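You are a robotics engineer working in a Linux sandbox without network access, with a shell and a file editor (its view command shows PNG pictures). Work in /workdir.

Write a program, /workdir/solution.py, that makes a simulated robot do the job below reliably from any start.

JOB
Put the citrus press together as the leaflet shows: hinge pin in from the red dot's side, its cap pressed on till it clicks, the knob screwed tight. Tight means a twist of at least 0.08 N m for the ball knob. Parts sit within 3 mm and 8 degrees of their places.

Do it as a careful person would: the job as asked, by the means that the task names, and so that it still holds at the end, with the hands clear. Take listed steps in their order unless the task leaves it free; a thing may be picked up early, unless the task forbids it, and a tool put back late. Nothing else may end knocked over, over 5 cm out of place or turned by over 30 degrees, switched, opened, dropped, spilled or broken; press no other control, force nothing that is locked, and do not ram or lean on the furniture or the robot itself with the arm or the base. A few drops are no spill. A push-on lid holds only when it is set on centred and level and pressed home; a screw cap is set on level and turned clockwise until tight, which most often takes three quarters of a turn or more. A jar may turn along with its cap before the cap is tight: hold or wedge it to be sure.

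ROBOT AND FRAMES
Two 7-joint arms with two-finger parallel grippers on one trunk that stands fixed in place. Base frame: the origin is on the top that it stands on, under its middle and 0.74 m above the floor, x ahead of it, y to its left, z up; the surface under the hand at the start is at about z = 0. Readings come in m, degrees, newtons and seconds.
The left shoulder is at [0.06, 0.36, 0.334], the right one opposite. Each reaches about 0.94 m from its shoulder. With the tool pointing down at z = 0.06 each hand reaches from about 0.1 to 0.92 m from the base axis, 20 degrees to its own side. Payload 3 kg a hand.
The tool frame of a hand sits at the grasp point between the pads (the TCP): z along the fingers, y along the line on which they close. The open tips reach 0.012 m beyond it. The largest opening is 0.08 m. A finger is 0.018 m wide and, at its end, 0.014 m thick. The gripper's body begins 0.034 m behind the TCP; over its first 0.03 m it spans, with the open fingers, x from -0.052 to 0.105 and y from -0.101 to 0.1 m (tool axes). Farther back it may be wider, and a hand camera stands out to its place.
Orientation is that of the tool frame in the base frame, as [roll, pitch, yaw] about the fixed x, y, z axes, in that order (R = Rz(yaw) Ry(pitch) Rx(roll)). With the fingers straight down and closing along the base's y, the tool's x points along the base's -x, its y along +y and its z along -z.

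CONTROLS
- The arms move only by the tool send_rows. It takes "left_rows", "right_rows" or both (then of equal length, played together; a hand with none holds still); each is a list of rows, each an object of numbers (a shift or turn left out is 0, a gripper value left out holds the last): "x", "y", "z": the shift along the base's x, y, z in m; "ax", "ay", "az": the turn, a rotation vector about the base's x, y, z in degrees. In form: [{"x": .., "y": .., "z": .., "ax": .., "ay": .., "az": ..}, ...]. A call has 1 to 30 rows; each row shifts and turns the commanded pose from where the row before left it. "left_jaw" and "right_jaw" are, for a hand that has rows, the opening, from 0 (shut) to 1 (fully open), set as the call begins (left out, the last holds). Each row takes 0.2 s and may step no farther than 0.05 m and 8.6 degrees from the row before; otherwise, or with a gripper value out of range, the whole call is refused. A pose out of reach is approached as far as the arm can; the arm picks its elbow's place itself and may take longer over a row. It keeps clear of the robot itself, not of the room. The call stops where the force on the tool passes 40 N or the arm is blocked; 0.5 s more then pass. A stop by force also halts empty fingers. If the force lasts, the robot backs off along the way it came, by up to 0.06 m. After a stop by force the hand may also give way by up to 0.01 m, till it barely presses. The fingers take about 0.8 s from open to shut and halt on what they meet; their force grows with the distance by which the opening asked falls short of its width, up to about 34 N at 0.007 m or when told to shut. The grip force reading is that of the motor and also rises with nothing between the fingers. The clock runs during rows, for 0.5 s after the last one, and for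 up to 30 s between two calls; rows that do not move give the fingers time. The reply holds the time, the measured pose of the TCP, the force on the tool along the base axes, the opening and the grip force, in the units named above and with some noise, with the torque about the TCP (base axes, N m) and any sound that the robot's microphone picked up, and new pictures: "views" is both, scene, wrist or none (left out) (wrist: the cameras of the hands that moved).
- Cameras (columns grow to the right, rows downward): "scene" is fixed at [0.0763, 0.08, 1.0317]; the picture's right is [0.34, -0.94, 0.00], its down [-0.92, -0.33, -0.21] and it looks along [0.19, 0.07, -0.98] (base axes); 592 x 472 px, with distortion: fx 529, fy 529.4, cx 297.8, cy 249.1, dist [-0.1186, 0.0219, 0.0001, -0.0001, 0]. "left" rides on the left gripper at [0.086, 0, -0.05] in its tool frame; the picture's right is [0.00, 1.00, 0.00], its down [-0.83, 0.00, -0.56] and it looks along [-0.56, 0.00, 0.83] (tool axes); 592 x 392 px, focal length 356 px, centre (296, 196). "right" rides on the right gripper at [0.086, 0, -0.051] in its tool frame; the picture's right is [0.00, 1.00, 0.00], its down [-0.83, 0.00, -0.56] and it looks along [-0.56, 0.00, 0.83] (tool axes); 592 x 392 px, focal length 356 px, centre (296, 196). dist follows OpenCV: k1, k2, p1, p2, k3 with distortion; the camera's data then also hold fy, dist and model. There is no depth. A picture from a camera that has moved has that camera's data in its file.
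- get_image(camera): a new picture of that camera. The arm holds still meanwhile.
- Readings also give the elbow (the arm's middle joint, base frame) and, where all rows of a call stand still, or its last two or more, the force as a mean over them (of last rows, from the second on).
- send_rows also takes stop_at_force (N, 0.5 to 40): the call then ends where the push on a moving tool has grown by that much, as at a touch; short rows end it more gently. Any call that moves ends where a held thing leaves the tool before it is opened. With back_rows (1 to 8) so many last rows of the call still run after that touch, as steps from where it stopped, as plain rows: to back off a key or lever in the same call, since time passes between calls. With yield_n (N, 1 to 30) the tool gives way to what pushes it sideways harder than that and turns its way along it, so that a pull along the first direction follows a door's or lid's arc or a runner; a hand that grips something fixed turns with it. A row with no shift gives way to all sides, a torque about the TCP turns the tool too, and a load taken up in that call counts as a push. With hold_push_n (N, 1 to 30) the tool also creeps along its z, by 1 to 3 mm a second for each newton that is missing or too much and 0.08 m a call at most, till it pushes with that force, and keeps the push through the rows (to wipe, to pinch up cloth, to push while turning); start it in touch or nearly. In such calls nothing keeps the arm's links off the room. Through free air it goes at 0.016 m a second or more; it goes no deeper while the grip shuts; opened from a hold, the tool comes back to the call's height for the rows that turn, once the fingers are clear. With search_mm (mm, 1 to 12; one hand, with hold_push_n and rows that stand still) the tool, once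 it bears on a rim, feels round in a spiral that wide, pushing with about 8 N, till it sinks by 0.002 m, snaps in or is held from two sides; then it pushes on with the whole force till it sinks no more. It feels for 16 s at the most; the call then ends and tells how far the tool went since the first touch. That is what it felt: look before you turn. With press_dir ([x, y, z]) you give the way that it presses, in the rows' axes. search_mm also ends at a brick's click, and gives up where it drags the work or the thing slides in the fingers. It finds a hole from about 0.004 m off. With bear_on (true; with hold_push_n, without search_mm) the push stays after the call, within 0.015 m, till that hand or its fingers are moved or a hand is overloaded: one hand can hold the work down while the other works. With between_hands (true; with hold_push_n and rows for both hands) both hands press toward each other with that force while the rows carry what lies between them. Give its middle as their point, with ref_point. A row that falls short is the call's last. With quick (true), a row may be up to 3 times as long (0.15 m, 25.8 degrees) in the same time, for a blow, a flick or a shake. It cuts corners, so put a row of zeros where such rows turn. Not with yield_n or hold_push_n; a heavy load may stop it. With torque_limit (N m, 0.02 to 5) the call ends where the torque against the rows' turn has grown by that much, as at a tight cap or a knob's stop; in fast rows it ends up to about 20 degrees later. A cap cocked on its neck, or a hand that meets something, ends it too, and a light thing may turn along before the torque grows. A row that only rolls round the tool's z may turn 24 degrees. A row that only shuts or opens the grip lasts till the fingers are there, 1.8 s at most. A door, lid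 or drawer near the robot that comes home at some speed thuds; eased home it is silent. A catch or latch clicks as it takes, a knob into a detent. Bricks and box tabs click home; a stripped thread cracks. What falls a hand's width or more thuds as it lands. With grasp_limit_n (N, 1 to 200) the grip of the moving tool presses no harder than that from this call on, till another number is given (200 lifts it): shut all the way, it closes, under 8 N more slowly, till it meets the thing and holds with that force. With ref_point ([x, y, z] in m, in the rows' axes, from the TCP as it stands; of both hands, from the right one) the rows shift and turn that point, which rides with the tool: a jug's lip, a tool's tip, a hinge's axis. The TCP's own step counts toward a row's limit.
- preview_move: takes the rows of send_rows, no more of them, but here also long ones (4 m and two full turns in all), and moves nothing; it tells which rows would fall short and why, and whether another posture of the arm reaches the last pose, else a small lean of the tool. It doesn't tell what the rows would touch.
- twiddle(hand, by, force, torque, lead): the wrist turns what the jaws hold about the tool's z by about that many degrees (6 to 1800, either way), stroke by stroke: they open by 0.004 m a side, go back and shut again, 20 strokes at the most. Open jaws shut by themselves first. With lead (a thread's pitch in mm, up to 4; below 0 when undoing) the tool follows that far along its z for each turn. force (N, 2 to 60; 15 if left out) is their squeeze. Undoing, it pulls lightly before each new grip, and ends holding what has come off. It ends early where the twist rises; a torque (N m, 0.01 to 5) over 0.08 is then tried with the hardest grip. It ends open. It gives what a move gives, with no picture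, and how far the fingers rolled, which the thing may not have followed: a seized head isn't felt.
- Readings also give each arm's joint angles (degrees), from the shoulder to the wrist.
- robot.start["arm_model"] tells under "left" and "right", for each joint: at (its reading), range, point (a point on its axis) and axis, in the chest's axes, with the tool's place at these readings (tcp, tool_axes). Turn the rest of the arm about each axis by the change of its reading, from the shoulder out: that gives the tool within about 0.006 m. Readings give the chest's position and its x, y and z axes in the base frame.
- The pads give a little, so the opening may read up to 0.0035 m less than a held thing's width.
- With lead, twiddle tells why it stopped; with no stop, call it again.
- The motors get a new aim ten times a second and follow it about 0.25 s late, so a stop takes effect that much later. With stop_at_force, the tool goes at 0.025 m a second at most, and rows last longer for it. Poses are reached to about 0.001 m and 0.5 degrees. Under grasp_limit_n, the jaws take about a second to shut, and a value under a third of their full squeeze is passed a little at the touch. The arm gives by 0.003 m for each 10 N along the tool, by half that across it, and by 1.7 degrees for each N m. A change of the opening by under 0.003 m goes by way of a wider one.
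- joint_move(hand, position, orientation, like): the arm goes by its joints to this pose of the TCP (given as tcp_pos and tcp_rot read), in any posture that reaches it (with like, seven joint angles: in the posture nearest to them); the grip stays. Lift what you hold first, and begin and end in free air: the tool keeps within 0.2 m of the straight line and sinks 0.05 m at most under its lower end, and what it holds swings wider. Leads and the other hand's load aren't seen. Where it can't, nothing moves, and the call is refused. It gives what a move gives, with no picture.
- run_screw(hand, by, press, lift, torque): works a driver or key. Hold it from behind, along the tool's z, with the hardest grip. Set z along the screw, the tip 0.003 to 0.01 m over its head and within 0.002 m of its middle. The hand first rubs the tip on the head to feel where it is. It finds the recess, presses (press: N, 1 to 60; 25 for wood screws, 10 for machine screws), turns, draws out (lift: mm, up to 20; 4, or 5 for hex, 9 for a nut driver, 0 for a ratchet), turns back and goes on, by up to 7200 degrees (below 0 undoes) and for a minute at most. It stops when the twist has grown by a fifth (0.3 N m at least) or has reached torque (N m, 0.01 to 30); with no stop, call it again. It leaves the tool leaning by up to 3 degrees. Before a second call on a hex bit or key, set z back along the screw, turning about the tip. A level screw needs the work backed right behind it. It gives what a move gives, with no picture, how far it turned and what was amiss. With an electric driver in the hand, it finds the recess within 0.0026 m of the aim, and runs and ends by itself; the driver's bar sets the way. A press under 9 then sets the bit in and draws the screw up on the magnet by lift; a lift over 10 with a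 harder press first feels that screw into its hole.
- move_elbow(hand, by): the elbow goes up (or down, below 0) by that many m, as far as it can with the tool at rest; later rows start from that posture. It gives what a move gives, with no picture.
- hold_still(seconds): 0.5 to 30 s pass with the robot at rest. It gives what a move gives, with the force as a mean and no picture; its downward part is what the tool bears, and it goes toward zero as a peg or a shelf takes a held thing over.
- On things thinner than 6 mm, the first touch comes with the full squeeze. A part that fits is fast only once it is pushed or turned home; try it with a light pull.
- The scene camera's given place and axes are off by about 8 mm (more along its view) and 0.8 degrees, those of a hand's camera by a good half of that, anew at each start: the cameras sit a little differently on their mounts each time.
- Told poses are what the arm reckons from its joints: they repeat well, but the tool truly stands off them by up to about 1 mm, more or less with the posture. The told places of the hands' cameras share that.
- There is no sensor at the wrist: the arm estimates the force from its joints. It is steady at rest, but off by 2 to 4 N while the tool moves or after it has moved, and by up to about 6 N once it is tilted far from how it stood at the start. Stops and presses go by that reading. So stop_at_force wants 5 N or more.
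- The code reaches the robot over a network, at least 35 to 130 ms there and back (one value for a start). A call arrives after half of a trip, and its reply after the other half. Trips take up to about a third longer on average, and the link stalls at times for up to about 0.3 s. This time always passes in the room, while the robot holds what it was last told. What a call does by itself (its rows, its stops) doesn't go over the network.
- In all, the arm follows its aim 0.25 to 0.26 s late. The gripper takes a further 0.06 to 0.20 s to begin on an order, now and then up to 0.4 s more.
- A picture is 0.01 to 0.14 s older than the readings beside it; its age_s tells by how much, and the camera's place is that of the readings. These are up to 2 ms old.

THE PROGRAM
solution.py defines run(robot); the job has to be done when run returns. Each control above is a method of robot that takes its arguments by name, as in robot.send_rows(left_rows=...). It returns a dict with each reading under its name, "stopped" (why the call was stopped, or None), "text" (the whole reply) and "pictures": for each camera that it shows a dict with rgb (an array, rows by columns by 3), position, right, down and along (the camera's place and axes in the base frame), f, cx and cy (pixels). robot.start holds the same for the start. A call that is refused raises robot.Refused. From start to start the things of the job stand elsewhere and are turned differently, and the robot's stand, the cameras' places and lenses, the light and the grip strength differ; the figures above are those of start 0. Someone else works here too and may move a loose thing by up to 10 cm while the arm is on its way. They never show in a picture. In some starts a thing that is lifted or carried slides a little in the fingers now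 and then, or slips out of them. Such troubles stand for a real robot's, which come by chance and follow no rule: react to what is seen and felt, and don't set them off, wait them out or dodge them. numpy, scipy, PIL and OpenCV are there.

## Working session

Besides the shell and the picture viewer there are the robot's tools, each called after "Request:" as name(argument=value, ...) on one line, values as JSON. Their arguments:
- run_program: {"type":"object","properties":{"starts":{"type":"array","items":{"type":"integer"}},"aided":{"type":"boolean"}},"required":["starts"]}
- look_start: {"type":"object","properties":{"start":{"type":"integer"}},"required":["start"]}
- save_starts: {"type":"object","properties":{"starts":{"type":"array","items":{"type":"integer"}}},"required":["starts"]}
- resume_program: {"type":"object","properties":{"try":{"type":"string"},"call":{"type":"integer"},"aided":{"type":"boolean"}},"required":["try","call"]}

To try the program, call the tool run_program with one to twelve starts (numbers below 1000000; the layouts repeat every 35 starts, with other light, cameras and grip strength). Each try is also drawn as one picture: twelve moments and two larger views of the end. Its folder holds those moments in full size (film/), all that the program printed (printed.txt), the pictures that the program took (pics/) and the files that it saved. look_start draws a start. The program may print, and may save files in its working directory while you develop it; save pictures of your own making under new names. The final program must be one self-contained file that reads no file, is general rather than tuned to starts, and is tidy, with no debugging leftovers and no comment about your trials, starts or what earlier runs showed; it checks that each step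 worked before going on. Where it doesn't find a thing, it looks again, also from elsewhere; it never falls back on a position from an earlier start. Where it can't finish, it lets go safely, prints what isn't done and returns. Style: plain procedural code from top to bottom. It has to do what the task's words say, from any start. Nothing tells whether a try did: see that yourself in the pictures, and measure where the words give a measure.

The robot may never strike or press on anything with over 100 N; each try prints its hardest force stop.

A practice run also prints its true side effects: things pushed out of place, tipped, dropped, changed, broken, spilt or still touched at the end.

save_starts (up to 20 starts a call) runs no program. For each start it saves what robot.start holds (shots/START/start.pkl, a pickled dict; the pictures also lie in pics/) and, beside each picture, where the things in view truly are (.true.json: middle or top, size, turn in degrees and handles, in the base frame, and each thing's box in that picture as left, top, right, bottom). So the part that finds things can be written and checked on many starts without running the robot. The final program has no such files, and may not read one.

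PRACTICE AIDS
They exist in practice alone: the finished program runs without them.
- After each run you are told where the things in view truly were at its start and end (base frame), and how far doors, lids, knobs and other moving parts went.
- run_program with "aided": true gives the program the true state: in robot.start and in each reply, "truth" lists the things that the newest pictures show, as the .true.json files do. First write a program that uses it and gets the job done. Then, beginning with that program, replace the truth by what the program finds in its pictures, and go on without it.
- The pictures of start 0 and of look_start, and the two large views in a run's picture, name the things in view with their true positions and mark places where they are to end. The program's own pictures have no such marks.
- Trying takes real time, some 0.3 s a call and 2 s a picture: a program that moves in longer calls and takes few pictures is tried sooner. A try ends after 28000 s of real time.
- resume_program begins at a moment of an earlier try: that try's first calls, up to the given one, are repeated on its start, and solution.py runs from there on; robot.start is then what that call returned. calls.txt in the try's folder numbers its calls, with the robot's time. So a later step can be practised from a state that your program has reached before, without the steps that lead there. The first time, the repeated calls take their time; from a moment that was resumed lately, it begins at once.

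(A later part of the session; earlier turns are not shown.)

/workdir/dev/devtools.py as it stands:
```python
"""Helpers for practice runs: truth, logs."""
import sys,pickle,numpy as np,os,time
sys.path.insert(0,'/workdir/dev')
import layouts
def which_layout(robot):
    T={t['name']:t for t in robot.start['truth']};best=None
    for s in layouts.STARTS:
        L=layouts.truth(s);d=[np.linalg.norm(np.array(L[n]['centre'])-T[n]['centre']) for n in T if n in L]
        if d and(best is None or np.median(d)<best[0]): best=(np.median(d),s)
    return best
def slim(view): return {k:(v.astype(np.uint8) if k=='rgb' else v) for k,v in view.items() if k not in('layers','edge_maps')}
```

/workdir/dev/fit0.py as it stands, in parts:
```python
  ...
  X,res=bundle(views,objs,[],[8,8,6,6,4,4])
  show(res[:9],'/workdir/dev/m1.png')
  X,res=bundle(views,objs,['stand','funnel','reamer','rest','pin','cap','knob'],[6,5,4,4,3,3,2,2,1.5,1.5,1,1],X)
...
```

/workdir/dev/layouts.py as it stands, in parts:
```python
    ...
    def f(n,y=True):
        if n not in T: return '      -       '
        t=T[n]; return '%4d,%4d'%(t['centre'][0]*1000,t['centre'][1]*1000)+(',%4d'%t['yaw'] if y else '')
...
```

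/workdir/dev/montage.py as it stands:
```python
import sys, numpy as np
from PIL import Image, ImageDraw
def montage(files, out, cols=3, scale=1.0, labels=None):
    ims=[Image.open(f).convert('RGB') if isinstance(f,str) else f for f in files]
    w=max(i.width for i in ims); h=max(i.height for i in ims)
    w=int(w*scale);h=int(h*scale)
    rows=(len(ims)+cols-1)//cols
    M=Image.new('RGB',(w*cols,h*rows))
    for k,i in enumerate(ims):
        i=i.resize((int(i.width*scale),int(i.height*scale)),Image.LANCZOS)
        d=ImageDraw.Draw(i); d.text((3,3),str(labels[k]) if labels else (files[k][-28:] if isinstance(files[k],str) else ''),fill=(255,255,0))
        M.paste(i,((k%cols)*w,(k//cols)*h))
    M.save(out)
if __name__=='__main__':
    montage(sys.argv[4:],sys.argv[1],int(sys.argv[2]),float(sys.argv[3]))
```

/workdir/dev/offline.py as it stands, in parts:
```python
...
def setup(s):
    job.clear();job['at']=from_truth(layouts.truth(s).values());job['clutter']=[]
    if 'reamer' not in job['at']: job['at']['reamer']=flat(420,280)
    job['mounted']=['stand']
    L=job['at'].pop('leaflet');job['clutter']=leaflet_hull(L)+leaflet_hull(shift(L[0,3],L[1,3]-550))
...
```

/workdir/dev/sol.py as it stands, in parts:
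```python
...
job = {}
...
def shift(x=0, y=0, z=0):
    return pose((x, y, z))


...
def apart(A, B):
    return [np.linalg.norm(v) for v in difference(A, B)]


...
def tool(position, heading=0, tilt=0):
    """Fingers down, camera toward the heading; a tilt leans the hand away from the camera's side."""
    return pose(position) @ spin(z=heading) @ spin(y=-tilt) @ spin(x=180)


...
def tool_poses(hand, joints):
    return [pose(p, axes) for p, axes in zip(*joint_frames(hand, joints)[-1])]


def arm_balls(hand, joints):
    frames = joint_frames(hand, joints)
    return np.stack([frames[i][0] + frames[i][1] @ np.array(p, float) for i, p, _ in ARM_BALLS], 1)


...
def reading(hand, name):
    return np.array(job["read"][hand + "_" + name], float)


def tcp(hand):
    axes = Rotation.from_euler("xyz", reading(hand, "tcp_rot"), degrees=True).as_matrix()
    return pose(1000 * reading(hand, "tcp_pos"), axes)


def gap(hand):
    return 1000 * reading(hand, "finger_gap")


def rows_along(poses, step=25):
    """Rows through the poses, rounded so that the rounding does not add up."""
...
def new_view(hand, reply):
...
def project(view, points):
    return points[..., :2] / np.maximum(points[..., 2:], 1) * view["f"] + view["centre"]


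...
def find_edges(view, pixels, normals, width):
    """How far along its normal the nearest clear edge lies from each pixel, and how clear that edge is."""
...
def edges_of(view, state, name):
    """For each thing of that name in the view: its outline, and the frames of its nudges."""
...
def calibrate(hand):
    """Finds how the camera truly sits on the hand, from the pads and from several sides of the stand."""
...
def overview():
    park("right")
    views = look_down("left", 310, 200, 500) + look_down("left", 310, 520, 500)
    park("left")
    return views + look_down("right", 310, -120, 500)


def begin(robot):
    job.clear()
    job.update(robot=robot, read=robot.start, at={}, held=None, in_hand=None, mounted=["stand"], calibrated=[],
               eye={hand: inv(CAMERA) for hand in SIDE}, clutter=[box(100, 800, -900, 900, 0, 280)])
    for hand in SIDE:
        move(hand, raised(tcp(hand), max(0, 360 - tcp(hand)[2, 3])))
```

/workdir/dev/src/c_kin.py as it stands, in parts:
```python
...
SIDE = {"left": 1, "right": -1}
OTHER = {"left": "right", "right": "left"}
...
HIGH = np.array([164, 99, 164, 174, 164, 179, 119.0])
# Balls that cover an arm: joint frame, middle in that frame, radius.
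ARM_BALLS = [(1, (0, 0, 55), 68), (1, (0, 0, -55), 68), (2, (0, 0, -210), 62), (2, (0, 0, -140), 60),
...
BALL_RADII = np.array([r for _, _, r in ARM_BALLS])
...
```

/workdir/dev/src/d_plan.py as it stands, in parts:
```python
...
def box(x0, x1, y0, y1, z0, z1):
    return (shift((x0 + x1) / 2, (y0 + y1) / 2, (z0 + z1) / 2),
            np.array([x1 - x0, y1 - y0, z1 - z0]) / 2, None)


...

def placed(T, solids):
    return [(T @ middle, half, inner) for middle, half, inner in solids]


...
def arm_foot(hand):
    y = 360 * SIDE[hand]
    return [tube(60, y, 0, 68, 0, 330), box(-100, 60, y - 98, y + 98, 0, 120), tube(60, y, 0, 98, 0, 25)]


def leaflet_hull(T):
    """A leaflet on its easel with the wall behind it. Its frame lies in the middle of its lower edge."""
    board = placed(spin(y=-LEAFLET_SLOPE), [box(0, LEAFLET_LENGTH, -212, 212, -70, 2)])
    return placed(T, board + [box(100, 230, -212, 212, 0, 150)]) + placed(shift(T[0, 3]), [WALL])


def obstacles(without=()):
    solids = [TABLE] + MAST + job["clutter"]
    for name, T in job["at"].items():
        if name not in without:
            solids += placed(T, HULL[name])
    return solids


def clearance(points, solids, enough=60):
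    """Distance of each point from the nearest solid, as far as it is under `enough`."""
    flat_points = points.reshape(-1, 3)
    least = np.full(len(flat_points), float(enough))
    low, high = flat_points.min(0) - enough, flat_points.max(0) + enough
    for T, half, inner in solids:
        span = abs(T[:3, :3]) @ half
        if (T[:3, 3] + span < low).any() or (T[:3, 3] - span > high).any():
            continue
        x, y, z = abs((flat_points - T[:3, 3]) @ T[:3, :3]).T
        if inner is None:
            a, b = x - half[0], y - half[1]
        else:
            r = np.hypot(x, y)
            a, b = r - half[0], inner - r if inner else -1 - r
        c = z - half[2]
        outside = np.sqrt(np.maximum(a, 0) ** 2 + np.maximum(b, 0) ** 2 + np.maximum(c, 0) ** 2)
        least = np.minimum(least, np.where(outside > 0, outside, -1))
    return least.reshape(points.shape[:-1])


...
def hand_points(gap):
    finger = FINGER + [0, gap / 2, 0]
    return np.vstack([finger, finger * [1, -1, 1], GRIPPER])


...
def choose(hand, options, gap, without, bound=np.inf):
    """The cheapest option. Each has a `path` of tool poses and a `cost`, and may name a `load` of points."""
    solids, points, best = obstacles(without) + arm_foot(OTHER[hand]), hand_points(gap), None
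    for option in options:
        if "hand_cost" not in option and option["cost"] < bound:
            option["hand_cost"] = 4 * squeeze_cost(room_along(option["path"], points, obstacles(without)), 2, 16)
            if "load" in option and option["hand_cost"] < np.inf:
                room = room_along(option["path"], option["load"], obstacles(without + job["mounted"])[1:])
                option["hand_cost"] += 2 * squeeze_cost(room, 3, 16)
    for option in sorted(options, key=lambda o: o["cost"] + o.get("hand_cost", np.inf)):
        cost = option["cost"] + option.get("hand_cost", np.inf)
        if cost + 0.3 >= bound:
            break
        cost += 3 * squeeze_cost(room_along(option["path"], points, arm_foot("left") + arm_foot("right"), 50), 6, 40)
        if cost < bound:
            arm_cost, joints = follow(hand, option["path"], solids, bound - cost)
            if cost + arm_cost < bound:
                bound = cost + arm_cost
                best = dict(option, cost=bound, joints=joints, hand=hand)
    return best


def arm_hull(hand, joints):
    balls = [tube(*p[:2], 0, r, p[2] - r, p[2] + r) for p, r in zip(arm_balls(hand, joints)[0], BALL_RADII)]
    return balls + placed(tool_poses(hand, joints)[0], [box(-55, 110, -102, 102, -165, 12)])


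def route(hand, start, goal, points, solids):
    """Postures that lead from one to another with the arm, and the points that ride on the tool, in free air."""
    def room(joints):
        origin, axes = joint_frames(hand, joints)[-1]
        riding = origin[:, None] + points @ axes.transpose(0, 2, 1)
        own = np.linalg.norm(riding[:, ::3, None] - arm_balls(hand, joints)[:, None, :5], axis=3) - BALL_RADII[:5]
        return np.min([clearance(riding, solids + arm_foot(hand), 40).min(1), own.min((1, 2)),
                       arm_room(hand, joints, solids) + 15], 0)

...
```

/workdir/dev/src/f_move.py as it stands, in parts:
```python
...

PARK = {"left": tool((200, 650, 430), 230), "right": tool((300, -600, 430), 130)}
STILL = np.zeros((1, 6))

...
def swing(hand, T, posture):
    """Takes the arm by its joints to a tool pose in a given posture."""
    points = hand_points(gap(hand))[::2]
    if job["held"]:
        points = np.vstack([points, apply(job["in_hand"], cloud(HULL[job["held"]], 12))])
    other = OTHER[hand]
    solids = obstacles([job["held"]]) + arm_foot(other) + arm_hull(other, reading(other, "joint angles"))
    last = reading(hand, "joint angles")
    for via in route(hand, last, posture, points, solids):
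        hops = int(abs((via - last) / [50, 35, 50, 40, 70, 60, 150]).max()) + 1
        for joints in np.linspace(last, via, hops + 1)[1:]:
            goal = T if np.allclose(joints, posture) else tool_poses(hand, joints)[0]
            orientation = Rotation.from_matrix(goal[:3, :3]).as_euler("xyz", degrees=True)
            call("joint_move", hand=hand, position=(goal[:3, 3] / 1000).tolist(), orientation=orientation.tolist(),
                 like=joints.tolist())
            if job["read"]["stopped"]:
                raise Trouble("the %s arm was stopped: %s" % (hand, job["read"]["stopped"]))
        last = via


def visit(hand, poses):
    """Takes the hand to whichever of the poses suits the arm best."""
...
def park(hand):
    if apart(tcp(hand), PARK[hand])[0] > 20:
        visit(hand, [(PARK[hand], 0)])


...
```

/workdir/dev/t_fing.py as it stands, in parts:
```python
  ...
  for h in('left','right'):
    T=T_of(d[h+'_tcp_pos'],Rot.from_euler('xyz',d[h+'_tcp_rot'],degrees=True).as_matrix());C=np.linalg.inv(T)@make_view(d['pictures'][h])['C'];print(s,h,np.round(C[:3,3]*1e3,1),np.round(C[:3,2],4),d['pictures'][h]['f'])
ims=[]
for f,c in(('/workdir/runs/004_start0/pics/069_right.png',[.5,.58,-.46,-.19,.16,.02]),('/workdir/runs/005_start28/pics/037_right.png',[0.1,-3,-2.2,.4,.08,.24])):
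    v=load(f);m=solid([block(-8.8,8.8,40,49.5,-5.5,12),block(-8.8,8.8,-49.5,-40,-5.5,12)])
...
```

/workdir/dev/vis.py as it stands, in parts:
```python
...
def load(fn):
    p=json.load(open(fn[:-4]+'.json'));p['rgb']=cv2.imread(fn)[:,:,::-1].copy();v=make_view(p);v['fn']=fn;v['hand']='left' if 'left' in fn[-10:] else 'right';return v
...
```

Request:
run_program(starts=[0,2,5], aided=true)

```text
start 0: the program ran to its end; ended at 54 s after 31 calls; force stops 0; side effects: none; picture: runs/008_start0/film.png
truly, at the start (base frame, m): green press stand middle [0.421, 0.112, 0.08], turned 90.0 degrees; juice cup middle [0.227, 0.379, 0.031], turned 143.0 degrees; juice funnel middle [0.22, 0.114, 0.016], turned 100.0 degrees; reamer cone middle [0.428, -0.009, 0.018], turned -164.0 degrees; press lever middle [0.375, 0.338, 0.031], turned 25.0 degrees; hinge pin middle [0.295, -0.073, 0.02], turned -64.0 degrees; pin cap middle [0.282, -0.023, 0.02], turned 82.0 degrees; ball knob middle [0.185, -0.04, 0.015], turned -127.0 degrees; citrus press leaflet middle [0.623, 0.084, 0.133], turned -89.0 degrees; pin rest middle [0.29, -0.056, 0.01], turned -75.0 degrees; hexagon drive nut middle [0.41, -0.25, 0.007], turned -80.0 degrees
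truly, at the end (base frame, m): green press stand middle [0.421, 0.112, 0.08], turned 90.0 degrees; juice cup middle [0.227, 0.379, 0.031], turned 143.0 degrees; juice funnel middle [0.22, 0.114, 0.016], turned 100.0 degrees; reamer cone middle [0.428, -0.009, 0.018], turned -164.0 degrees; press lever middle [0.375, 0.338, 0.031], turned 25.0 degrees; hinge pin middle [0.295, -0.073, 0.02], turned -64.0 degrees; pin cap middle [0.282, -0.023, 0.02], turned 82.0 degrees; ball knob middle [0.185, -0.04, 0.015], turned -127.0 degrees; citrus press leaflet middle [0.623, 0.084, 0.133], turned -89.0 degrees; pin rest middle [0.29, -0.056, 0.01], turned -75.0 degrees; mill head middle [0.335, -0.535, 0.019], turned -90.0 degrees; hexagon drive nut middle [0.41, -0.25, 0.007], turned -80.0 degrees; guide bush middle [0.32, -0.25, 0.009], turned -90.0 degrees; mill spindle middle [0.455, -0.516, 0.027], turned -90.0 degrees
layout 0 0.0
{'lens': [-0.06, -0.7, -0.05, 0.33, -0.16, 0.1], 'stand': [0.74, -0.54, 0.0, 0.0, 0.0, -0.05]} {'stand': np.float64(0.704576974734664), 'pad': np.float64(0.4953487027490822)}
{'lens': [-0.01, -2.14, -0.63, 0.16, 0.09, 0.27], 'stand': [0.3, 0.02, 0.0, -0.0, -0.0, -0.12]} {'stand': np.float64(0.622564171898321), 'pad': np.float64(0.46615302748642323)}

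start 2: the program crashed; ended at 42 s after 23 calls; force stops 0; side effects: none; picture: runs/008_start2/film.png
truly, at the start (base frame, m): green press stand middle [0.365, 0.42, 0.08], turned -107.0 degrees; juice cup middle [0.221, 0.41, 0.031], turned -139.0 degrees; juice funnel middle [0.316, 0.653, 0.016], turned 171.0 degrees; press lever middle [0.107, 0.651, 0.031], turned -67.0 degrees; hinge pin middle [0.309, 0.218, 0.02], turned -84.0 degrees; pin cap middle [0.314, 0.27, 0.02], turned 62.0 degrees; ball knob middle [0.122, 0.493, 0.015], turned 177.0 degrees; salt mill leaflet middle [0.574, -0.16, 0.133], turned -90.0 degrees; hexagon drive nut middle [0.36, 0.05, 0.007], turned -80.0 degrees; brass band middle [0.38, -0.035, 0.004], turned -90.0 degrees; citrus press leaflet middle [0.572, 0.438, 0.133], turned -89.0 degrees; pin rest middle [0.311, 0.236, 0.01], turned -96.0 degrees; guide bush middle [0.27, 0.05, 0.009], turned -90.0 degrees; burr ring middle [0.285, -0.03, 0.014], turned -55.0 degrees
truly, at the end (base frame, m): green press stand middle [0.365, 0.42, 0.08], turned -107.0 degrees; juice cup middle [0.221, 0.41, 0.031], turned -139.0 degrees; juice funnel middle [0.316, 0.653, 0.016], turned 171.0 degrees; reamer cone middle [0.156, 0.165, 0.018], turned -34.0 degrees; press lever middle [0.107, 0.651, 0.031], turned -67.0 degrees; hinge pin middle [0.309, 0.218, 0.02], turned -84.0 degrees; pin cap middle [0.314, 0.27, 0.02], turned 62.0 degrees; ball knob middle [0.122, 0.493, 0.015], turned 177.0 degrees
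layout 2 0.0
Traceback (most recent call last):
  File "solution.py", line 577, in call
    job["read"] = getattr(job["robot"], control)(**arguments)
                  ~~~~~~~~~~~~~~~~~~~~~~~~~~~~~~^^^^^^^^^^^^^
Refused: it found no way there; nothing moved

During handling of the above exception, another exception occurred:

Traceback (most recent call last):
  File "solution.py", line 980, in run
    for hand in('right','left'): calibrate(hand)
                                 ~~~~~~~~~^^^^^^
  File "solution.py", line 931, in calibrate
    if visit(hand, poses):
       ~~~~~^^^^^^^^^^^^^
  File "solution.py", line 667, in visit
    swing(hand, best["path"][0], best["joints"])
    ~~~~~^^^^^^^^^^^^^^^^^^^^^^^^^^^^^^^^^^^^^^^
  File "solution.py", line 655, in swing
    call("joint_move", hand=hand, position=(goal[:3, 3] / 1000).tolist(), orientation=orientation.tolist(),
    ~~~~^^^^^^^^^^^^^^^^^^^^^^^^^^^^^^^^^^^^^^^^^^^^^^^^^^^^^^^^^^^^^^^^^^^^^^^^^^^^^^^^^^^^^^^^^^^^^^^^^^^
  File "solution.py", line 579, in call
    raise Trouble("%s was refused: %s" % (control, refusal))
<run_path>.Trouble: joint_move was refused: it found no way there; nothing moved

start 5: the program crashed; ended at 25 s after 16 calls; force stops 0; side effects: none; picture: runs/008_start5/film.png
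truly, at the start (base frame, m): green press stand middle [0.159, 0.153, 0.08], turned 92.0 degrees; juice cup middle [0.024, 0.19, 0.031], turned -62.0 degrees; juice funnel middle [0.379, 0.13, 0.016], turned -106.0 degrees; reamer cone middle [0.404, -0.04, 0.018], turned -86.0 degrees; press lever middle [0.314, 0.326, 0.031], turned 49.0 degrees; hinge pin middle [0.29, -0.034, 0.02], turned -107.0 degrees; pin cap middle [0.314, 0.012, 0.02], turned 39.0 degrees; ball knob middle [0.385, -0.2, 0.015], turned -77.0 degrees; citrus press leaflet middle [0.559, 0.202, 0.133], turned -89.0 degrees; pin rest middle [0.298, -0.018, 0.01], turned -118.0 degrees
truly, at the end (base frame, m): green press stand middle [0.159, 0.153, 0.08], turned 92.0 degrees; juice cup middle [0.024, 0.19, 0.031], turned -62.0 degrees; juice funnel middle [0.379, 0.13, 0.016], turned -106.0 degrees; reamer cone middle [0.404, -0.04, 0.018], turned -86.0 degrees; press lever middle [0.314, 0.326, 0.031], turned 49.0 degrees; hinge pin middle [0.29, -0.034, 0.02], turned -107.0 degrees; pin cap middle [0.314, 0.012, 0.02], turned 39.0 degrees; ball knob middle [0.385, -0.2, 0.015], turned -77.0 degrees; pin rest middle [0.298, -0.018, 0.01], turned -118.0 degrees; hexagon drive nut middle [0.36, -0.25, 0.007], turned -80.0 degrees; guide bush middle [0.27, -0.25, 0.009], turned -90.0 degrees; citrus press leaflet middle [0.559, 0.202, 0.133], turned -89.0 degrees; burr ring middle [0.285, -0.33, 0.014], turned -55.0 degrees; brass band middle [0.38, -0.335, 0.004], turned -90.0 degrees
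layout 5 0.0
Traceback (most recent call last):
  File "solution.py", line 577, in call
    job["read"] = getattr(job["robot"], control)(**arguments)
                  ~~~~~~~~~~~~~~~~~~~~~~~~~~~~~~^^^^^^^^^^^^^
Refused: it found no way there; nothing moved

During handling of the above exception, another exception occurred:

Traceback (most recent call last):
  File "solution.py", line 980, in run
    for hand in('right','left'): calibrate(hand)
                                 ~~~~~~~~~^^^^^^
  File "solution.py", line 931, in calibrate
    if visit(hand, poses):
       ~~~~~^^^^^^^^^^^^^
  File "solution.py", line 667, in visit
    swing(hand, best["path"][0], best["joints"])
    ~~~~~^^^^^^^^^^^^^^^^^^^^^^^^^^^^^^^^^^^^^^^
  File "solution.py", line 655, in swing
    call("joint_move", hand=hand, position=(goal[:3, 3] / 1000).tolist(), orientation=orientation.tolist(),
    ~~~~^^^^^^^^^^^^^^^^^^^^^^^^^^^^^^^^^^^^^^^^^^^^^^^^^^^^^^^^^^^^^^^^^^^^^^^^^^^^^^^^^^^^^^^^^^^^^^^^^^^
  File "solution.py", line 579, in call
    raise Trouble("%s was refused: %s" % (control, refusal))
<run_path>.Trouble: joint_move was refused: it found no way there; nothing moved
```

```bash
cd /workdir/dev && cat > w_common.py <<'E'
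import sys; sys.path.insert(0,'/workdir/dev')
import devtools,offline,pickle,time,traceback
LOG=[];FITS=[]
def note(*a):
    LOG.append(' '.join(str(x) for x in a))
def r1(v,n=1): return np.round(np.array(v,float),n).tolist()
_call=call
def call(control,**a):
    hand=a.get('hand') or ('left' if 'left_rows' in a else 'right')
    short={k:(v if 'rows' not in k else '%d rows sum %s'%(len(v),r1(np.array([list(r.values()) for r in v]).sum(0)*[1e3,1e3,1e3,1,1,1]))) for k,v in a.items() if k not in('hand','orientation','position')}
    if 'like' in short: short['like']=r1(short['like'],0)
    who='/'.join(f.name for f in traceback.extract_stack()[-5:-1] if f.name not in('send','run','<module>'))
    try: r=_call(control,**a)
    except Trouble as e:
        note('REFUSED',who,hand,short,'from',r1(reading(hand,'joint angles'),0));raise
    job['calls']=job.get('calls',0)+1
    extra=[l for l in r['text'].split('\n') if any(w in l.lower() for w in('sound','heard','click','thud','crack','stopp','short','felt','twid','roll'))]
    note('#%d %.0fs'%(job['calls'],r['t']),who,hand[0],short,'->',r1(tcp(hand)[:3,3]),'gap',r1(gap(hand)),'F',r1(reading(hand,'ft_force')),*(['J',r1(reading(hand,'joint angles'),0)] if control=='joint_move' else []),r['stopped'] or '',*extra)
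    return r
_fit=fit
def fit(views,names,spread,widths=(4,3,2,1.5,1,1),state=None):
    r=_fit(views,names,spread,widths,state)
    note('   FIT%d'%len(FITS),traceback.extract_stack()[-2].name,{k:r1(v,2) for k,v in r[0].items() if not k.startswith('slack ')},{k:round(float(v),2) for k,v in r[1].items()})
    FITS.append(([devtools.slim(v) for v in views],names,spread,widths,state,r));return r
def use_truth(robot):
    d,s=devtools.which_layout(robot);offline.setup(s)
    job['at']=dict(offline.job['at']);job['clutter']=offline.job['clutter'];return s
def checkpoint(tag):
    pickle.dump({k:v for k,v in job.items() if k not in('robot','read')},open('cp_%s.pkl'%tag,'wb'));print('checkpoint',tag,'call',job.get('calls'))
def restore(robot,path):
    job.clear();job.update(pickle.load(open(path,'rb')),robot=robot,read=robot.start)
def guarded(robot,body):
    t0=time.time()
    try: body(robot)
    except Exception as e:
        tb=traceback.extract_tb(e.__traceback__);print('FAILED',repr(e),' < '.join('%s:%d'%(f.name,f.lineno) for f in tb[::-1][:7]))
    open('log.txt','w').write('\n'.join(LOG)+'\n');pickle.dump(FITS,open('fits.pkl','wb'));print('real %.0f s, cpu %.0f s'%(time.time()-t0,time.process_time()))
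E
cat > build.py <<'E'
import glob,sys
src='\n'.join(open(f).read().rstrip('\n')+'\n' for f in sorted(glob.glob('/workdir/dev/src/*.py')))
open('/workdir/dev/sol.py','w').write(src)
if len(sys.argv)>1:
    extra='' if sys.argv[1]=='final' else '\n\n'+open('/workdir/dev/w_common.py').read()+open('/workdir/dev/'+sys.argv[1]).read()
    open('/workdir/solution.py','w').write(src+extra)
E
cat > w_survey.py <<'E'
def body(robot):
    begin(robot)
    views=overview()
    s=use_truth(robot)
    pickle.dump(dict(layout=s,views=[devtools.slim(v) for v in views]),open('survey.pkl','wb'))
    for hand in('right','left'): calibrate(hand)
def run(robot): guarded(robot,body)
E
cat > showfit.py <<'E'
import sys,pickle
from sol import *
from PIL import Image
from montage import montage
def revive(v):
    v=dict(v);rgb=v['rgb'].astype(np.float32);job['read']={v['hand']+'_tcp_pos':[0,0,0],v['hand']+'_tcp_rot':[0,0,0],v['hand']+'_finger_gap':0}
    n=new_view(v['hand'],dict(pictures={v['hand']:dict(rgb=rgb,f=v['f'],cx=296,cy=196)}));v['layers']=n['layers'];v['rgb']=rgb;return v
def draw(v,state,names,k=1,crop=None):
    im=cv2.resize(v['rgb'].astype(np.uint8),None,fx=k,fy=k,interpolation=cv2.INTER_CUBIC)
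    for name in names:
        for P,N,F in edges_of(v,state,name):
            uv=project(v,P);d,w=find_edges(v,uv,N,1)
            for u,dd,ww in zip(uv,d,w): cv2.circle(im,tuple(np.round(((u+0.5)*k-0.5)*16).astype(int)),13,(0,255,255) if abs(dd)<1.2 and ww>.3 else (255,0,255),-1,cv2.LINE_AA,4)
    if crop: im=im[int(crop[1]*k):int(crop[3]*k),int(crop[0]*k):int(crop[2]*k)]
    return Image.fromarray(im)
if __name__=='__main__':
    import glob
    F=pickle.load(open(glob.glob('/workdir/runs/'+sys.argv[1]+'*/fits.pkl')[0],'rb'));k=float(sys.argv[2]);ims=[];lab=[]
    for a in sys.argv[3:]:
        i,*c=a.split(':');views,names,spread,widths,s0,(st,seen)=F[int(i)]
        for v in views: ims.append(draw(revive(v),st,names,k,[int(x) for x in c[0].split(',')] if c else None));lab.append(i)
    montage(ims,'/workdir/dev/m1.png',min(len(ims),max(1,1900//max(i.width for i in ims))),1,lab)
E
python3 build.py w_survey.py; python3 showfit.py 008_start0 1 0 1
```

```text
(no output)
```

View /workdir/dev/m1.png

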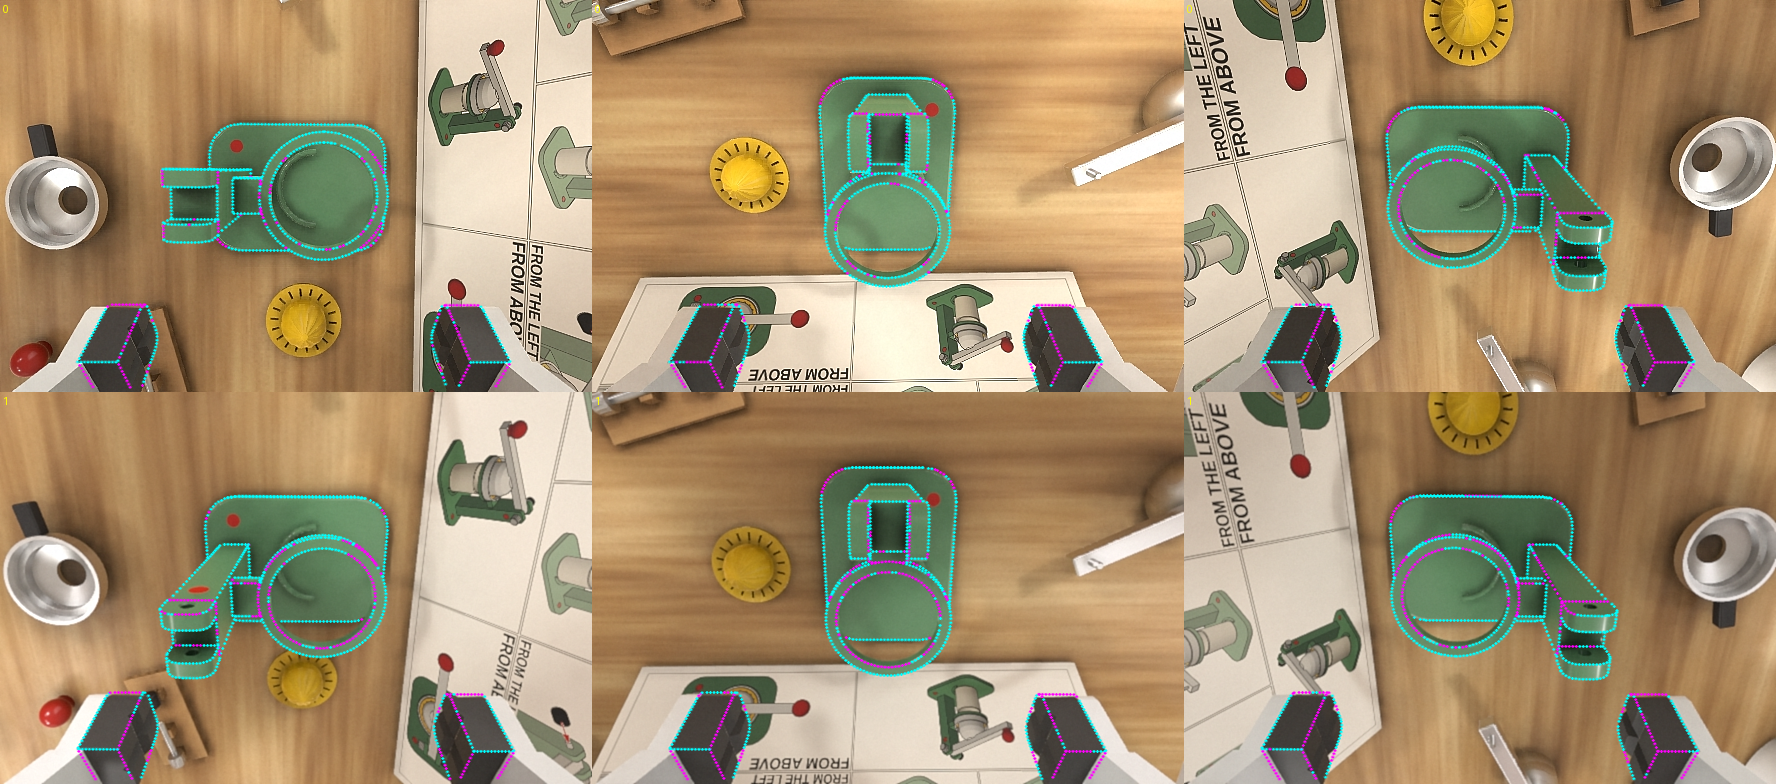

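Request:
run_program(starts=[2,5], aided=true)

```text
start 2: the program ran to its end; ended at 43 s after 23 calls; force stops 0; side effects: none; picture: runs/009_start2/film.png
truly, at the start (base frame, m): green press stand middle [0.365, 0.42, 0.08], turned -107.0 degrees; juice cup middle [0.221, 0.41, 0.031], turned -139.0 degrees; juice funnel middle [0.316, 0.653, 0.016], turned 171.0 degrees; press lever middle [0.107, 0.651, 0.031], turned -67.0 degrees; hinge pin middle [0.309, 0.218, 0.02], turned -84.0 degrees; pin cap middle [0.314, 0.27, 0.02], turned 62.0 degrees; ball knob middle [0.122, 0.493, 0.015], turned 177.0 degrees; salt mill leaflet middle [0.574, -0.16, 0.133], turned -90.0 degrees; hexagon drive nut middle [0.36, 0.05, 0.007], turned -80.0 degrees; brass band middle [0.38, -0.035, 0.004], turned -90.0 degrees; citrus press leaflet middle [0.572, 0.438, 0.133], turned -89.0 degrees; pin rest middle [0.311, 0.236, 0.01], turned -96.0 degrees; guide bush middle [0.27, 0.05, 0.009], turned -90.0 degrees; burr ring middle [0.285, -0.03, 0.014], turned -55.0 degrees
truly, at the end (base frame, m): green press stand middle [0.365, 0.42, 0.08], turned -107.0 degrees; juice cup middle [0.221, 0.41, 0.031], turned -139.0 degrees; juice funnel middle [0.316, 0.653, 0.016], turned 171.0 degrees; reamer cone middle [0.156, 0.165, 0.018], turned -34.0 degrees; press lever middle [0.107, 0.651, 0.031], turned -67.0 degrees; hinge pin middle [0.309, 0.218, 0.02], turned -84.0 degrees; pin cap middle [0.314, 0.27, 0.02], turned 62.0 degrees; ball knob middle [0.122, 0.493, 0.015], turned 177.0 degrees
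FAILED Trouble('joint_move was refused: it found no way there; nothing moved') call:579 < call:980 < swing:655 < visit:667 < calibrate:931 < body:1010 < guarded:1001
real 46 s, cpu 1 s

start 5: the program ran to its end; ended at 23 s after 16 calls; force stops 0; side effects: none; picture: runs/009_start5/film.png
truly, at the start (base frame, m): green press stand middle [0.159, 0.153, 0.08], turned 92.0 degrees; juice cup middle [0.024, 0.19, 0.031], turned -62.0 degrees; juice funnel middle [0.379, 0.13, 0.016], turned -106.0 degrees; reamer cone middle [0.404, -0.04, 0.018], turned -86.0 degrees; press lever middle [0.314, 0.326, 0.031], turned 49.0 degrees; hinge pin middle [0.29, -0.034, 0.02], turned -107.0 degrees; pin cap middle [0.314, 0.012, 0.02], turned 39.0 degrees; ball knob middle [0.385, -0.2, 0.015], turned -77.0 degrees; citrus press leaflet middle [0.559, 0.202, 0.133], turned -89.0 degrees; pin rest middle [0.298, -0.018, 0.01], turned -118.0 degrees
truly, at the end (base frame, m): green press stand middle [0.159, 0.153, 0.08], turned 92.0 degrees; juice cup middle [0.024, 0.19, 0.031], turned -62.0 degrees; juice funnel middle [0.379, 0.13, 0.016], turned -106.0 degrees; reamer cone middle [0.404, -0.04, 0.018], turned -86.0 degrees; press lever middle [0.314, 0.326, 0.031], turned 49.0 degrees; hinge pin middle [0.29, -0.034, 0.02], turned -107.0 degrees; pin cap middle [0.314, 0.012, 0.02], turned 39.0 degrees; ball knob middle [0.385, -0.2, 0.015], turned -77.0 degrees; pin rest middle [0.298, -0.018, 0.01], turned -118.0 degrees; hexagon drive nut middle [0.36, -0.25, 0.007], turned -80.0 degrees; guide bush middle [0.27, -0.25, 0.009], turned -90.0 degrees; citrus press leaflet middle [0.559, 0.202, 0.133], turned -89.0 degrees; burr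 ring middle [0.285, -0.33, 0.014], turned -55.0 degrees; brass band middle [0.38, -0.335, 0.004], turned -90.0 degrees
FAILED Trouble('joint_move was refused: it found no way there; nothing moved') call:579 < call:980 < swing:655 < visit:667 < calibrate:931 < body:1010 < guarded:1001
real 23 s, cpu 1 s
```

```bash
cd /workdir; for s in 2 5; do tail -n 5 runs/009_start$s/log.txt | cut -c1-260; done
```

```text
#19 35s body/calibrate/look r {'right_rows': '2 rows sum [0.0, 0.0, 0.0, 0.0, 0.0, 0.0]', 'views': 'wrist'} -> [364.8, 388.3, 232.5] gap 79.9 F [-0.6, -2.1, 0.4] 
#20 38s body/calibrate/visit/swing r {'like': [43.0, 32.0, 38.0, 83.0, -30.0, 37.0, -133.0]} -> [305.7, 397.9, 401.8] gap 79.9 F [2.4, -0.9, -2.9] J [43.0, 32.0, 38.0, 82.0, -30.0, 37.0, -133.0] 
#21 40s body/calibrate/visit/swing r {'like': [51.0, 25.0, 23.0, 84.0, -31.0, 41.0, -54.0]} -> [347.3, 366.5, 435.5] gap 79.9 F [-0.8, -1.4, -2.0] J [52.0, 25.0, 22.0, 84.0, -31.0, 40.0, -54.0] 
#22 43s body/calibrate/visit/swing r {'like': [60.0, 17.0, 8.0, 85.0, -33.0, 44.0, 26.0]} -> [393.2, 320.4, 500.1] gap 79.9 F [-1.1, -0.2, -0.8] J [60.0, 17.0, 8.0, 85.0, -33.0, 44.0, 26.0] 
REFUSED body/calibrate/visit/swing right {'like': [66.0, 39.0, 10.0, 85.0, -20.0, 46.0, 45.0]} from [60.0, 17.0, 8.0, 85.0, -33.0, 44.0, 26.0]
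#12 18s overview/look_down/visit/swing r {'like': [18.0, -14.0, 11.0, 121.0, 18.0, 103.0, 27.0]} -> [351.0, -120.0, 410.6] gap 80.0 F [1.8, -1.3, -0.3] J [18.0, -14.0, 11.0, 121.0, 18.0, 103.0, 27.0] 
#13 19s overview/look_down/look r {'right_rows': '2 rows sum [0.0, 0.0, 0.0, 0.0, 0.0, 0.0]', 'views': 'wrist'} -> [351.1, -120.2, 410.5] gap 80.0 F [2.4, -1.4, -0.6] 
#14 20s body/calibrate/jaws r {'right_rows': '2 rows sum [0.0, 0.0, 0.0, 0.0, 0.0, 0.0]', 'grasp_limit_n': 200, 'right_jaw': 1.0} -> [351.1, -120.2, 410.5] gap 80.0 F [2.4, -1.2, -0.9] 
#15 23s body/calibrate/visit/swing r {'like': [4.0, 10.0, 50.0, 128.0, -17.0, 72.0, -64.0]} -> [349.4, -24.3, 202.5] gap 80.0 F [0.4, 0.1, 0.7] J [5.0, 10.0, 49.0, 128.0, -17.0, 72.0, -65.0] 
REFUSED body/calibrate/visit/swing right {'like': [-10.0, 34.0, 89.0, 135.0, -52.0, 40.0, -156.0]} from [5.0, 10.0, 49.0, 128.0, -17.0, 72.0, -65.0]
```

```bash
cd /workdir/dev && cat > w_probe.py <<'E'
def body(robot):
    job.update(robot=robot,read=robot.start);h='right';q0=reading(h,'joint angles')
    q1=np.array([66,39,10,85,-20,46,45.] if q0[0]>30 else [-10,34,89,135,-52,40,-156.])
    T=tool_poses(h,q1)[0];print('goal',r1(T[:3,3]),'balls',r1(arm_balls(h,q1)[0][[5,6,8,10,13]],0))
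    rows=rows_along([tcp(h),T],45)
    print(robot.preview_move(right_rows=[dict(zip(("x","y","z","ax","ay","az"),(r/[1e3,1e3,1e3,1,1,1]).tolist())) for r in rows])['text'][:700])
    for f in(1,.8,.6,.4,.2,.4,.6,.8,1):
        q=q0+f*(q1-q0);T=tool_poses(h,q)[0]
        try:
            call('joint_move',hand=h,position=(T[:3,3]/1e3).tolist(),orientation=Rotation.from_matrix(T[:3,:3]).as_euler('xyz',degrees=True).tolist(),like=q.tolist());print(f,'ok',r1(T[:3,3],0),r1(reading(h,'joint angles')-q,0))
        except Trouble as e: print(f,'refused',r1(T[:3,3],0))
def run(robot): guarded(robot,body)
E
python3 build.py w_probe.py
```

```text
(no output)
```

Request:
resume_program(try="009_start5", call=15)

```text
start 5: the program ran to its end; ended at 33 s after 10 calls; force stops 0; side effects: none; picture: runs/010_start5/film.png
truly, at the start (base frame, m): green press stand middle [0.159, 0.153, 0.08], turned 92.0 degrees; juice cup middle [0.024, 0.19, 0.031], turned -62.0 degrees; juice funnel middle [0.379, 0.13, 0.016], turned -106.0 degrees; reamer cone middle [0.404, -0.04, 0.018], turned -86.0 degrees; press lever middle [0.314, 0.326, 0.031], turned 49.0 degrees; hinge pin middle [0.29, -0.034, 0.02], turned -107.0 degrees; pin cap middle [0.314, 0.012, 0.02], turned 39.0 degrees; ball knob middle [0.385, -0.2, 0.015], turned -77.0 degrees; citrus press leaflet middle [0.559, 0.202, 0.133], turned -89.0 degrees; pin rest middle [0.298, -0.018, 0.01], turned -118.0 degrees
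truly, at the end (base frame, m): green press stand middle [0.159, 0.153, 0.08], turned 92.0 degrees; juice cup middle [0.024, 0.19, 0.031], turned -62.0 degrees; juice funnel middle [0.379, 0.13, 0.016], turned -106.0 degrees; reamer cone middle [0.404, -0.04, 0.018], turned -86.0 degrees; press lever middle [0.314, 0.326, 0.031], turned 49.0 degrees; hinge pin middle [0.29, -0.034, 0.02], turned -107.0 degrees; pin cap middle [0.314, 0.012, 0.02], turned 39.0 degrees; ball knob middle [0.385, -0.2, 0.015], turned -77.0 degrees; pin rest middle [0.298, -0.018, 0.01], turned -118.0 degrees; citrus press leaflet middle [0.559, 0.202, 0.133], turned -89.0 degrees; guide bush middle [0.27, -0.25, 0.009], turned -90.0 degrees
goal [159.9, 165.6, 235.3] balls [[294.0, -319.0, 564.0], [205.0, -301.0, 626.0], [263.0, -171.0, 575.0], [166.0, -99.0, 490.0], [194.0, 35.0, 415.0]]
right hand would fall short: row 21 (row 21: the arm would meet the other arm; short by 0.01 m and 5.0 degrees; no clear posture reaches the last pose from here; it does with the tool turned by [11.0, 10.0, 3.0] degrees about the base axes)
1 refused [160.0, 166.0, 235.0]
0.8 ok [210.0, 133.0, 196.0] [-0.0, 0.0, 0.0, 0.0, -0.0, -0.0, 0.0]
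0.6 ok [256.0, 93.0, 175.0] [-0.0, 0.0, 0.0, -0.0, -0.0, 0.0, 0.0]
0.4 ok [296.0, 52.0, 171.0] [0.0, -0.0, -0.0, -0.0, 1.0, -0.0, -0.0]
0.2 ok [327.0, 11.0, 181.0] [0.0, -1.0, -1.0, 0.0, 1.0, -1.0, -0.0]
0.4 ok [296.0, 52.0, 171.0] [1.0, -0.0, -1.0, -0.0, 1.0, -0.0, -1.0]
0.6 ok [256.0, 93.0, 175.0] [0.0, -0.0, -0.0, -0.0, 0.0, 0.0, -0.0]
0.8 ok [210.0, 133.0, 196.0] [0.0, -0.0, -0.0, -0.0, -0.0, 0.0, 0.0]
1 refused [160.0, 166.0, 235.0]
real 10 s, cpu 1 s
```

Request:
resume_program(try="009_start2", call=22)

```text
start 2: the program ran to its end; ended at 49 s after 10 calls; force stops 0; side effects: none; picture: runs/011_start2/film.png
truly, at the start (base frame, m): green press stand middle [0.365, 0.42, 0.08], turned -107.0 degrees; juice cup middle [0.221, 0.41, 0.031], turned -139.0 degrees; juice funnel middle [0.316, 0.653, 0.016], turned 171.0 degrees; press lever middle [0.107, 0.651, 0.031], turned -67.0 degrees; hinge pin middle [0.309, 0.218, 0.02], turned -84.0 degrees; pin cap middle [0.314, 0.27, 0.02], turned 62.0 degrees; ball knob middle [0.122, 0.493, 0.015], turned 177.0 degrees; salt mill leaflet middle [0.574, -0.16, 0.133], turned -90.0 degrees; hexagon drive nut middle [0.36, 0.05, 0.007], turned -80.0 degrees; brass band middle [0.38, -0.035, 0.004], turned -90.0 degrees; citrus press leaflet middle [0.572, 0.438, 0.133], turned -89.0 degrees; pin rest middle [0.311, 0.236, 0.01], turned -96.0 degrees; guide bush middle [0.27, 0.05, 0.009], turned -90.0 degrees; burr ring middle [0.285, -0.03, 0.014], turned -55.0 degrees
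truly, at the end (base frame, m): green press stand middle [0.365, 0.42, 0.08], turned -107.0 degrees; juice cup middle [0.221, 0.41, 0.031], turned -139.0 degrees; juice funnel middle [0.316, 0.653, 0.016], turned 171.0 degrees; press lever middle [0.107, 0.651, 0.031], turned -67.0 degrees; hinge pin middle [0.309, 0.218, 0.02], turned -84.0 degrees; pin cap middle [0.314, 0.27, 0.02], turned 62.0 degrees; ball knob middle [0.122, 0.493, 0.015], turned 177.0 degrees; pin rest middle [0.311, 0.236, 0.01], turned -96.0 degrees; citrus press leaflet middle [0.572, 0.438, 0.133], turned -89.0 degrees; hexagon drive nut middle [0.36, 0.05, 0.007], turned -80.0 degrees; guide bush middle [0.27, 0.05, 0.009], turned -90.0 degrees
goal [285.2, 359.8, 200.3] balls [[206.0, -130.0, 522.0], [101.0, -100.0, 534.0], [193.0, 20.0, 534.0], [147.0, 132.0, 450.0], [240.0, 241.0, 386.0]]
right hand would fall short: row 8 (row 8: the arm would meet the other arm; short by 0.03 m and 3.0 degrees; no clear posture reaches the last pose from here; it does with the tool turned by [15.0, -1.0, 3.0] degrees about the base axes)
1 refused [285.0, 360.0, 200.0]
0.8 refused [311.0, 362.0, 259.0]
0.6 ok [336.0, 358.0, 319.0] [-1.0, -0.0, 2.0, 0.0, -1.0, 0.0, 1.0]
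0.4 ok [358.0, 350.0, 379.0] [-1.0, 0.0, 1.0, 0.0, -1.0, 0.0, 1.0]
0.2 ok [377.0, 338.0, 439.0] [-1.0, 0.0, 1.0, -0.0, -1.0, 0.0, 0.0]
0.4 ok [358.0, 350.0, 379.0] [-1.0, -0.0, 2.0, 0.0, -1.0, 0.0, 1.0]
0.6 ok [336.0, 358.0, 319.0] [-2.0, -0.0, 2.0, 0.0, -1.0, -0.0, 1.0]
0.8 refused [311.0, 362.0, 259.0]
1 refused [285.0, 360.0, 200.0]
real 6 s, cpu 0 s
```

```bash
cd /workdir && python3 dev/montage.py dev/m1.png 2 1 shots/10/pics/000_scene.png shots/34/pics/000_scene.png; cat shots/10/pics/000_scene.json; echo; cat shots/34/pics/000_scene.json
```

```text
{"position": [0.1096, -0.0614, 0.9415], "right": [0.7611, -0.6486, 0.0], "down": [-0.6008, -0.705, -0.3768], "along": [0.2444, 0.2868, -0.9263], "f": 420.3, "cx": 297.8, "cy": 249.1, "fy": 420.6, "dist": [-0.1186, 0.0219, 0.0001, -0.0001, 0], "model": "radial", "age_s": 0.044}
{"position": [0.0501, 0.0596, 1.0496], "right": [0.6663, -0.7457, 0.0], "down": [-0.6825, -0.6098, -0.4031], "along": [0.3006, 0.2685, -0.9152], "f": 588.4, "cx": 297.8, "cy": 249.1, "fy": 588.8, "dist": [-0.1186, 0.0219, 0.0001, -0.0001, 0], "model": "radial", "age_s": 0.117}
```

View /workdir/dev/m1.png

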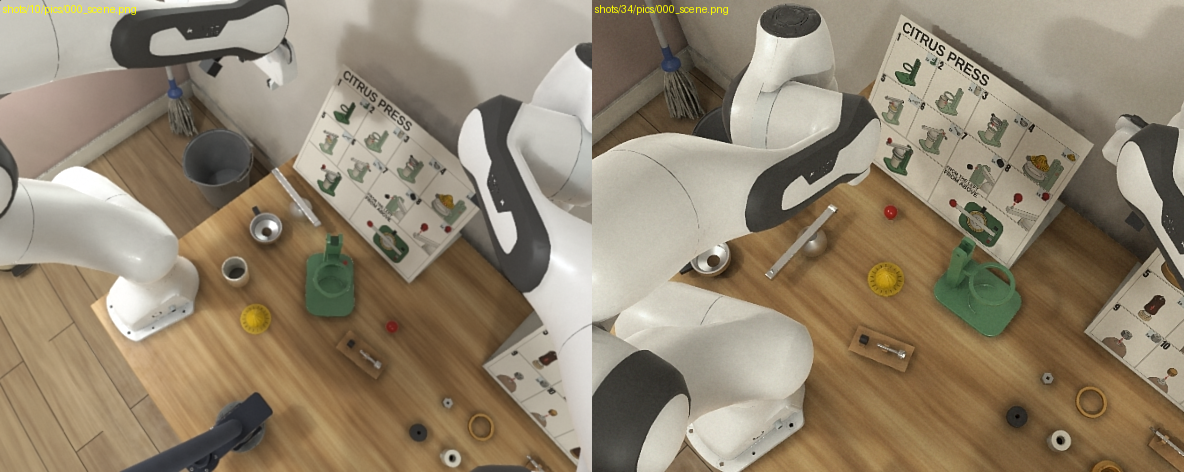

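```bash
cd /workdir/dev && python3 - <<'E'
s=open('src/d_plan.py').read()
s=s.replace('''def placed(''','''def ball(middle, radius):
    return shift(*middle), np.full(3, radius), -1


def placed(''')
s=s.replace('''        if inner is None:
            a, b = x - half[0], y - half[1]
''','''        if inner == -1:
            least = np.minimum(least, np.maximum(np.sqrt(x * x + y * y + z * z) - half[0], -1))
            continue
        if inner is None:
            a, b = x - half[0], y - half[1]
''')
a=s.index('def arm_hull');b=s.index('def route')
s=s[:a]+s[b:]
s=s.replace('''def leaflet_hull''','''def arm_hull(hand, joints):
    balls = [ball(middle, radius) for middle, radius in zip(arm_balls(hand, joints)[0], BALL_RADII)]
    return arm_foot(hand) + balls + placed(tool_poses(hand, joints)[0], [box(-55, 110, -102, 102, -165, 12)])


def leaflet_hull''')
s=s.replace('''    solids, points, best = obstacles(without) + arm_foot(OTHER[hand]), hand_points(gap), None
''','''    idle, points, best = arm_hull(OTHER[hand], PARK[OTHER[hand]]), hand_points(gap), None
    solids = obstacles(without) + idle
''').replace('arm_foot("left") + arm_foot("right"), 50), 6, 40)','idle + arm_foot(hand), 50), 8, 45)')
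open('src/d_plan.py','w').write(s)
s=open('src/c_kin.py').read()
s=s.replace('# Balls that','PARK = {"left": np.array([-78, -5, 0, 100, 0, 85, 0.0]), "right": np.array([-35, -25, 0, 115, 0, 90, 0.0])}\n# Balls that')
open('src/c_kin.py','w').write(s)
s=open('src/f_move.py').read()
s=s.replace('PARK = {"left": tool((200, 650, 430), 230), "right": tool((300, -600, 430), 130)}\n','')
s=s.replace('''    if apart(tcp(hand), PARK[hand])[0] > 20:
        visit(hand, [(PARK[hand], 0)])
''','''    if abs(reading(hand, "joint angles") - PARK[hand]).max() > 5:
        swing(hand, tool_poses(hand, PARK[hand])[0], PARK[hand])
''').replace('obstacles([job["held"]]) + arm_foot(other) + arm_hull','obstacles([job["held"]]) + arm_hull')
open('src/f_move.py','w').write(s)
E
python3 build.py; python3 - <<'E'
from showfit import *
for h in SIDE: print(np.round(tool_poses(h,PARK[h])[0][:3,3]))
F=pickle.load(open('/workdir/runs/008_start0/fits.pkl','rb'));ims=[]
for i in(0,1):
    views,names,spread,widths,s0,(st,seen)=F[i]
    ims.append(draw(revive(views[1]),st,[],6,(60,295,180,392)))
    ims.append(draw(revive(views[2]),st,['pad'],6,(410,295,530,392)))
montage(ims,'m1.png',2,1,range(4))
E
```

```text
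[171. 881. 498.]
[ 398. -597.  531.]
```

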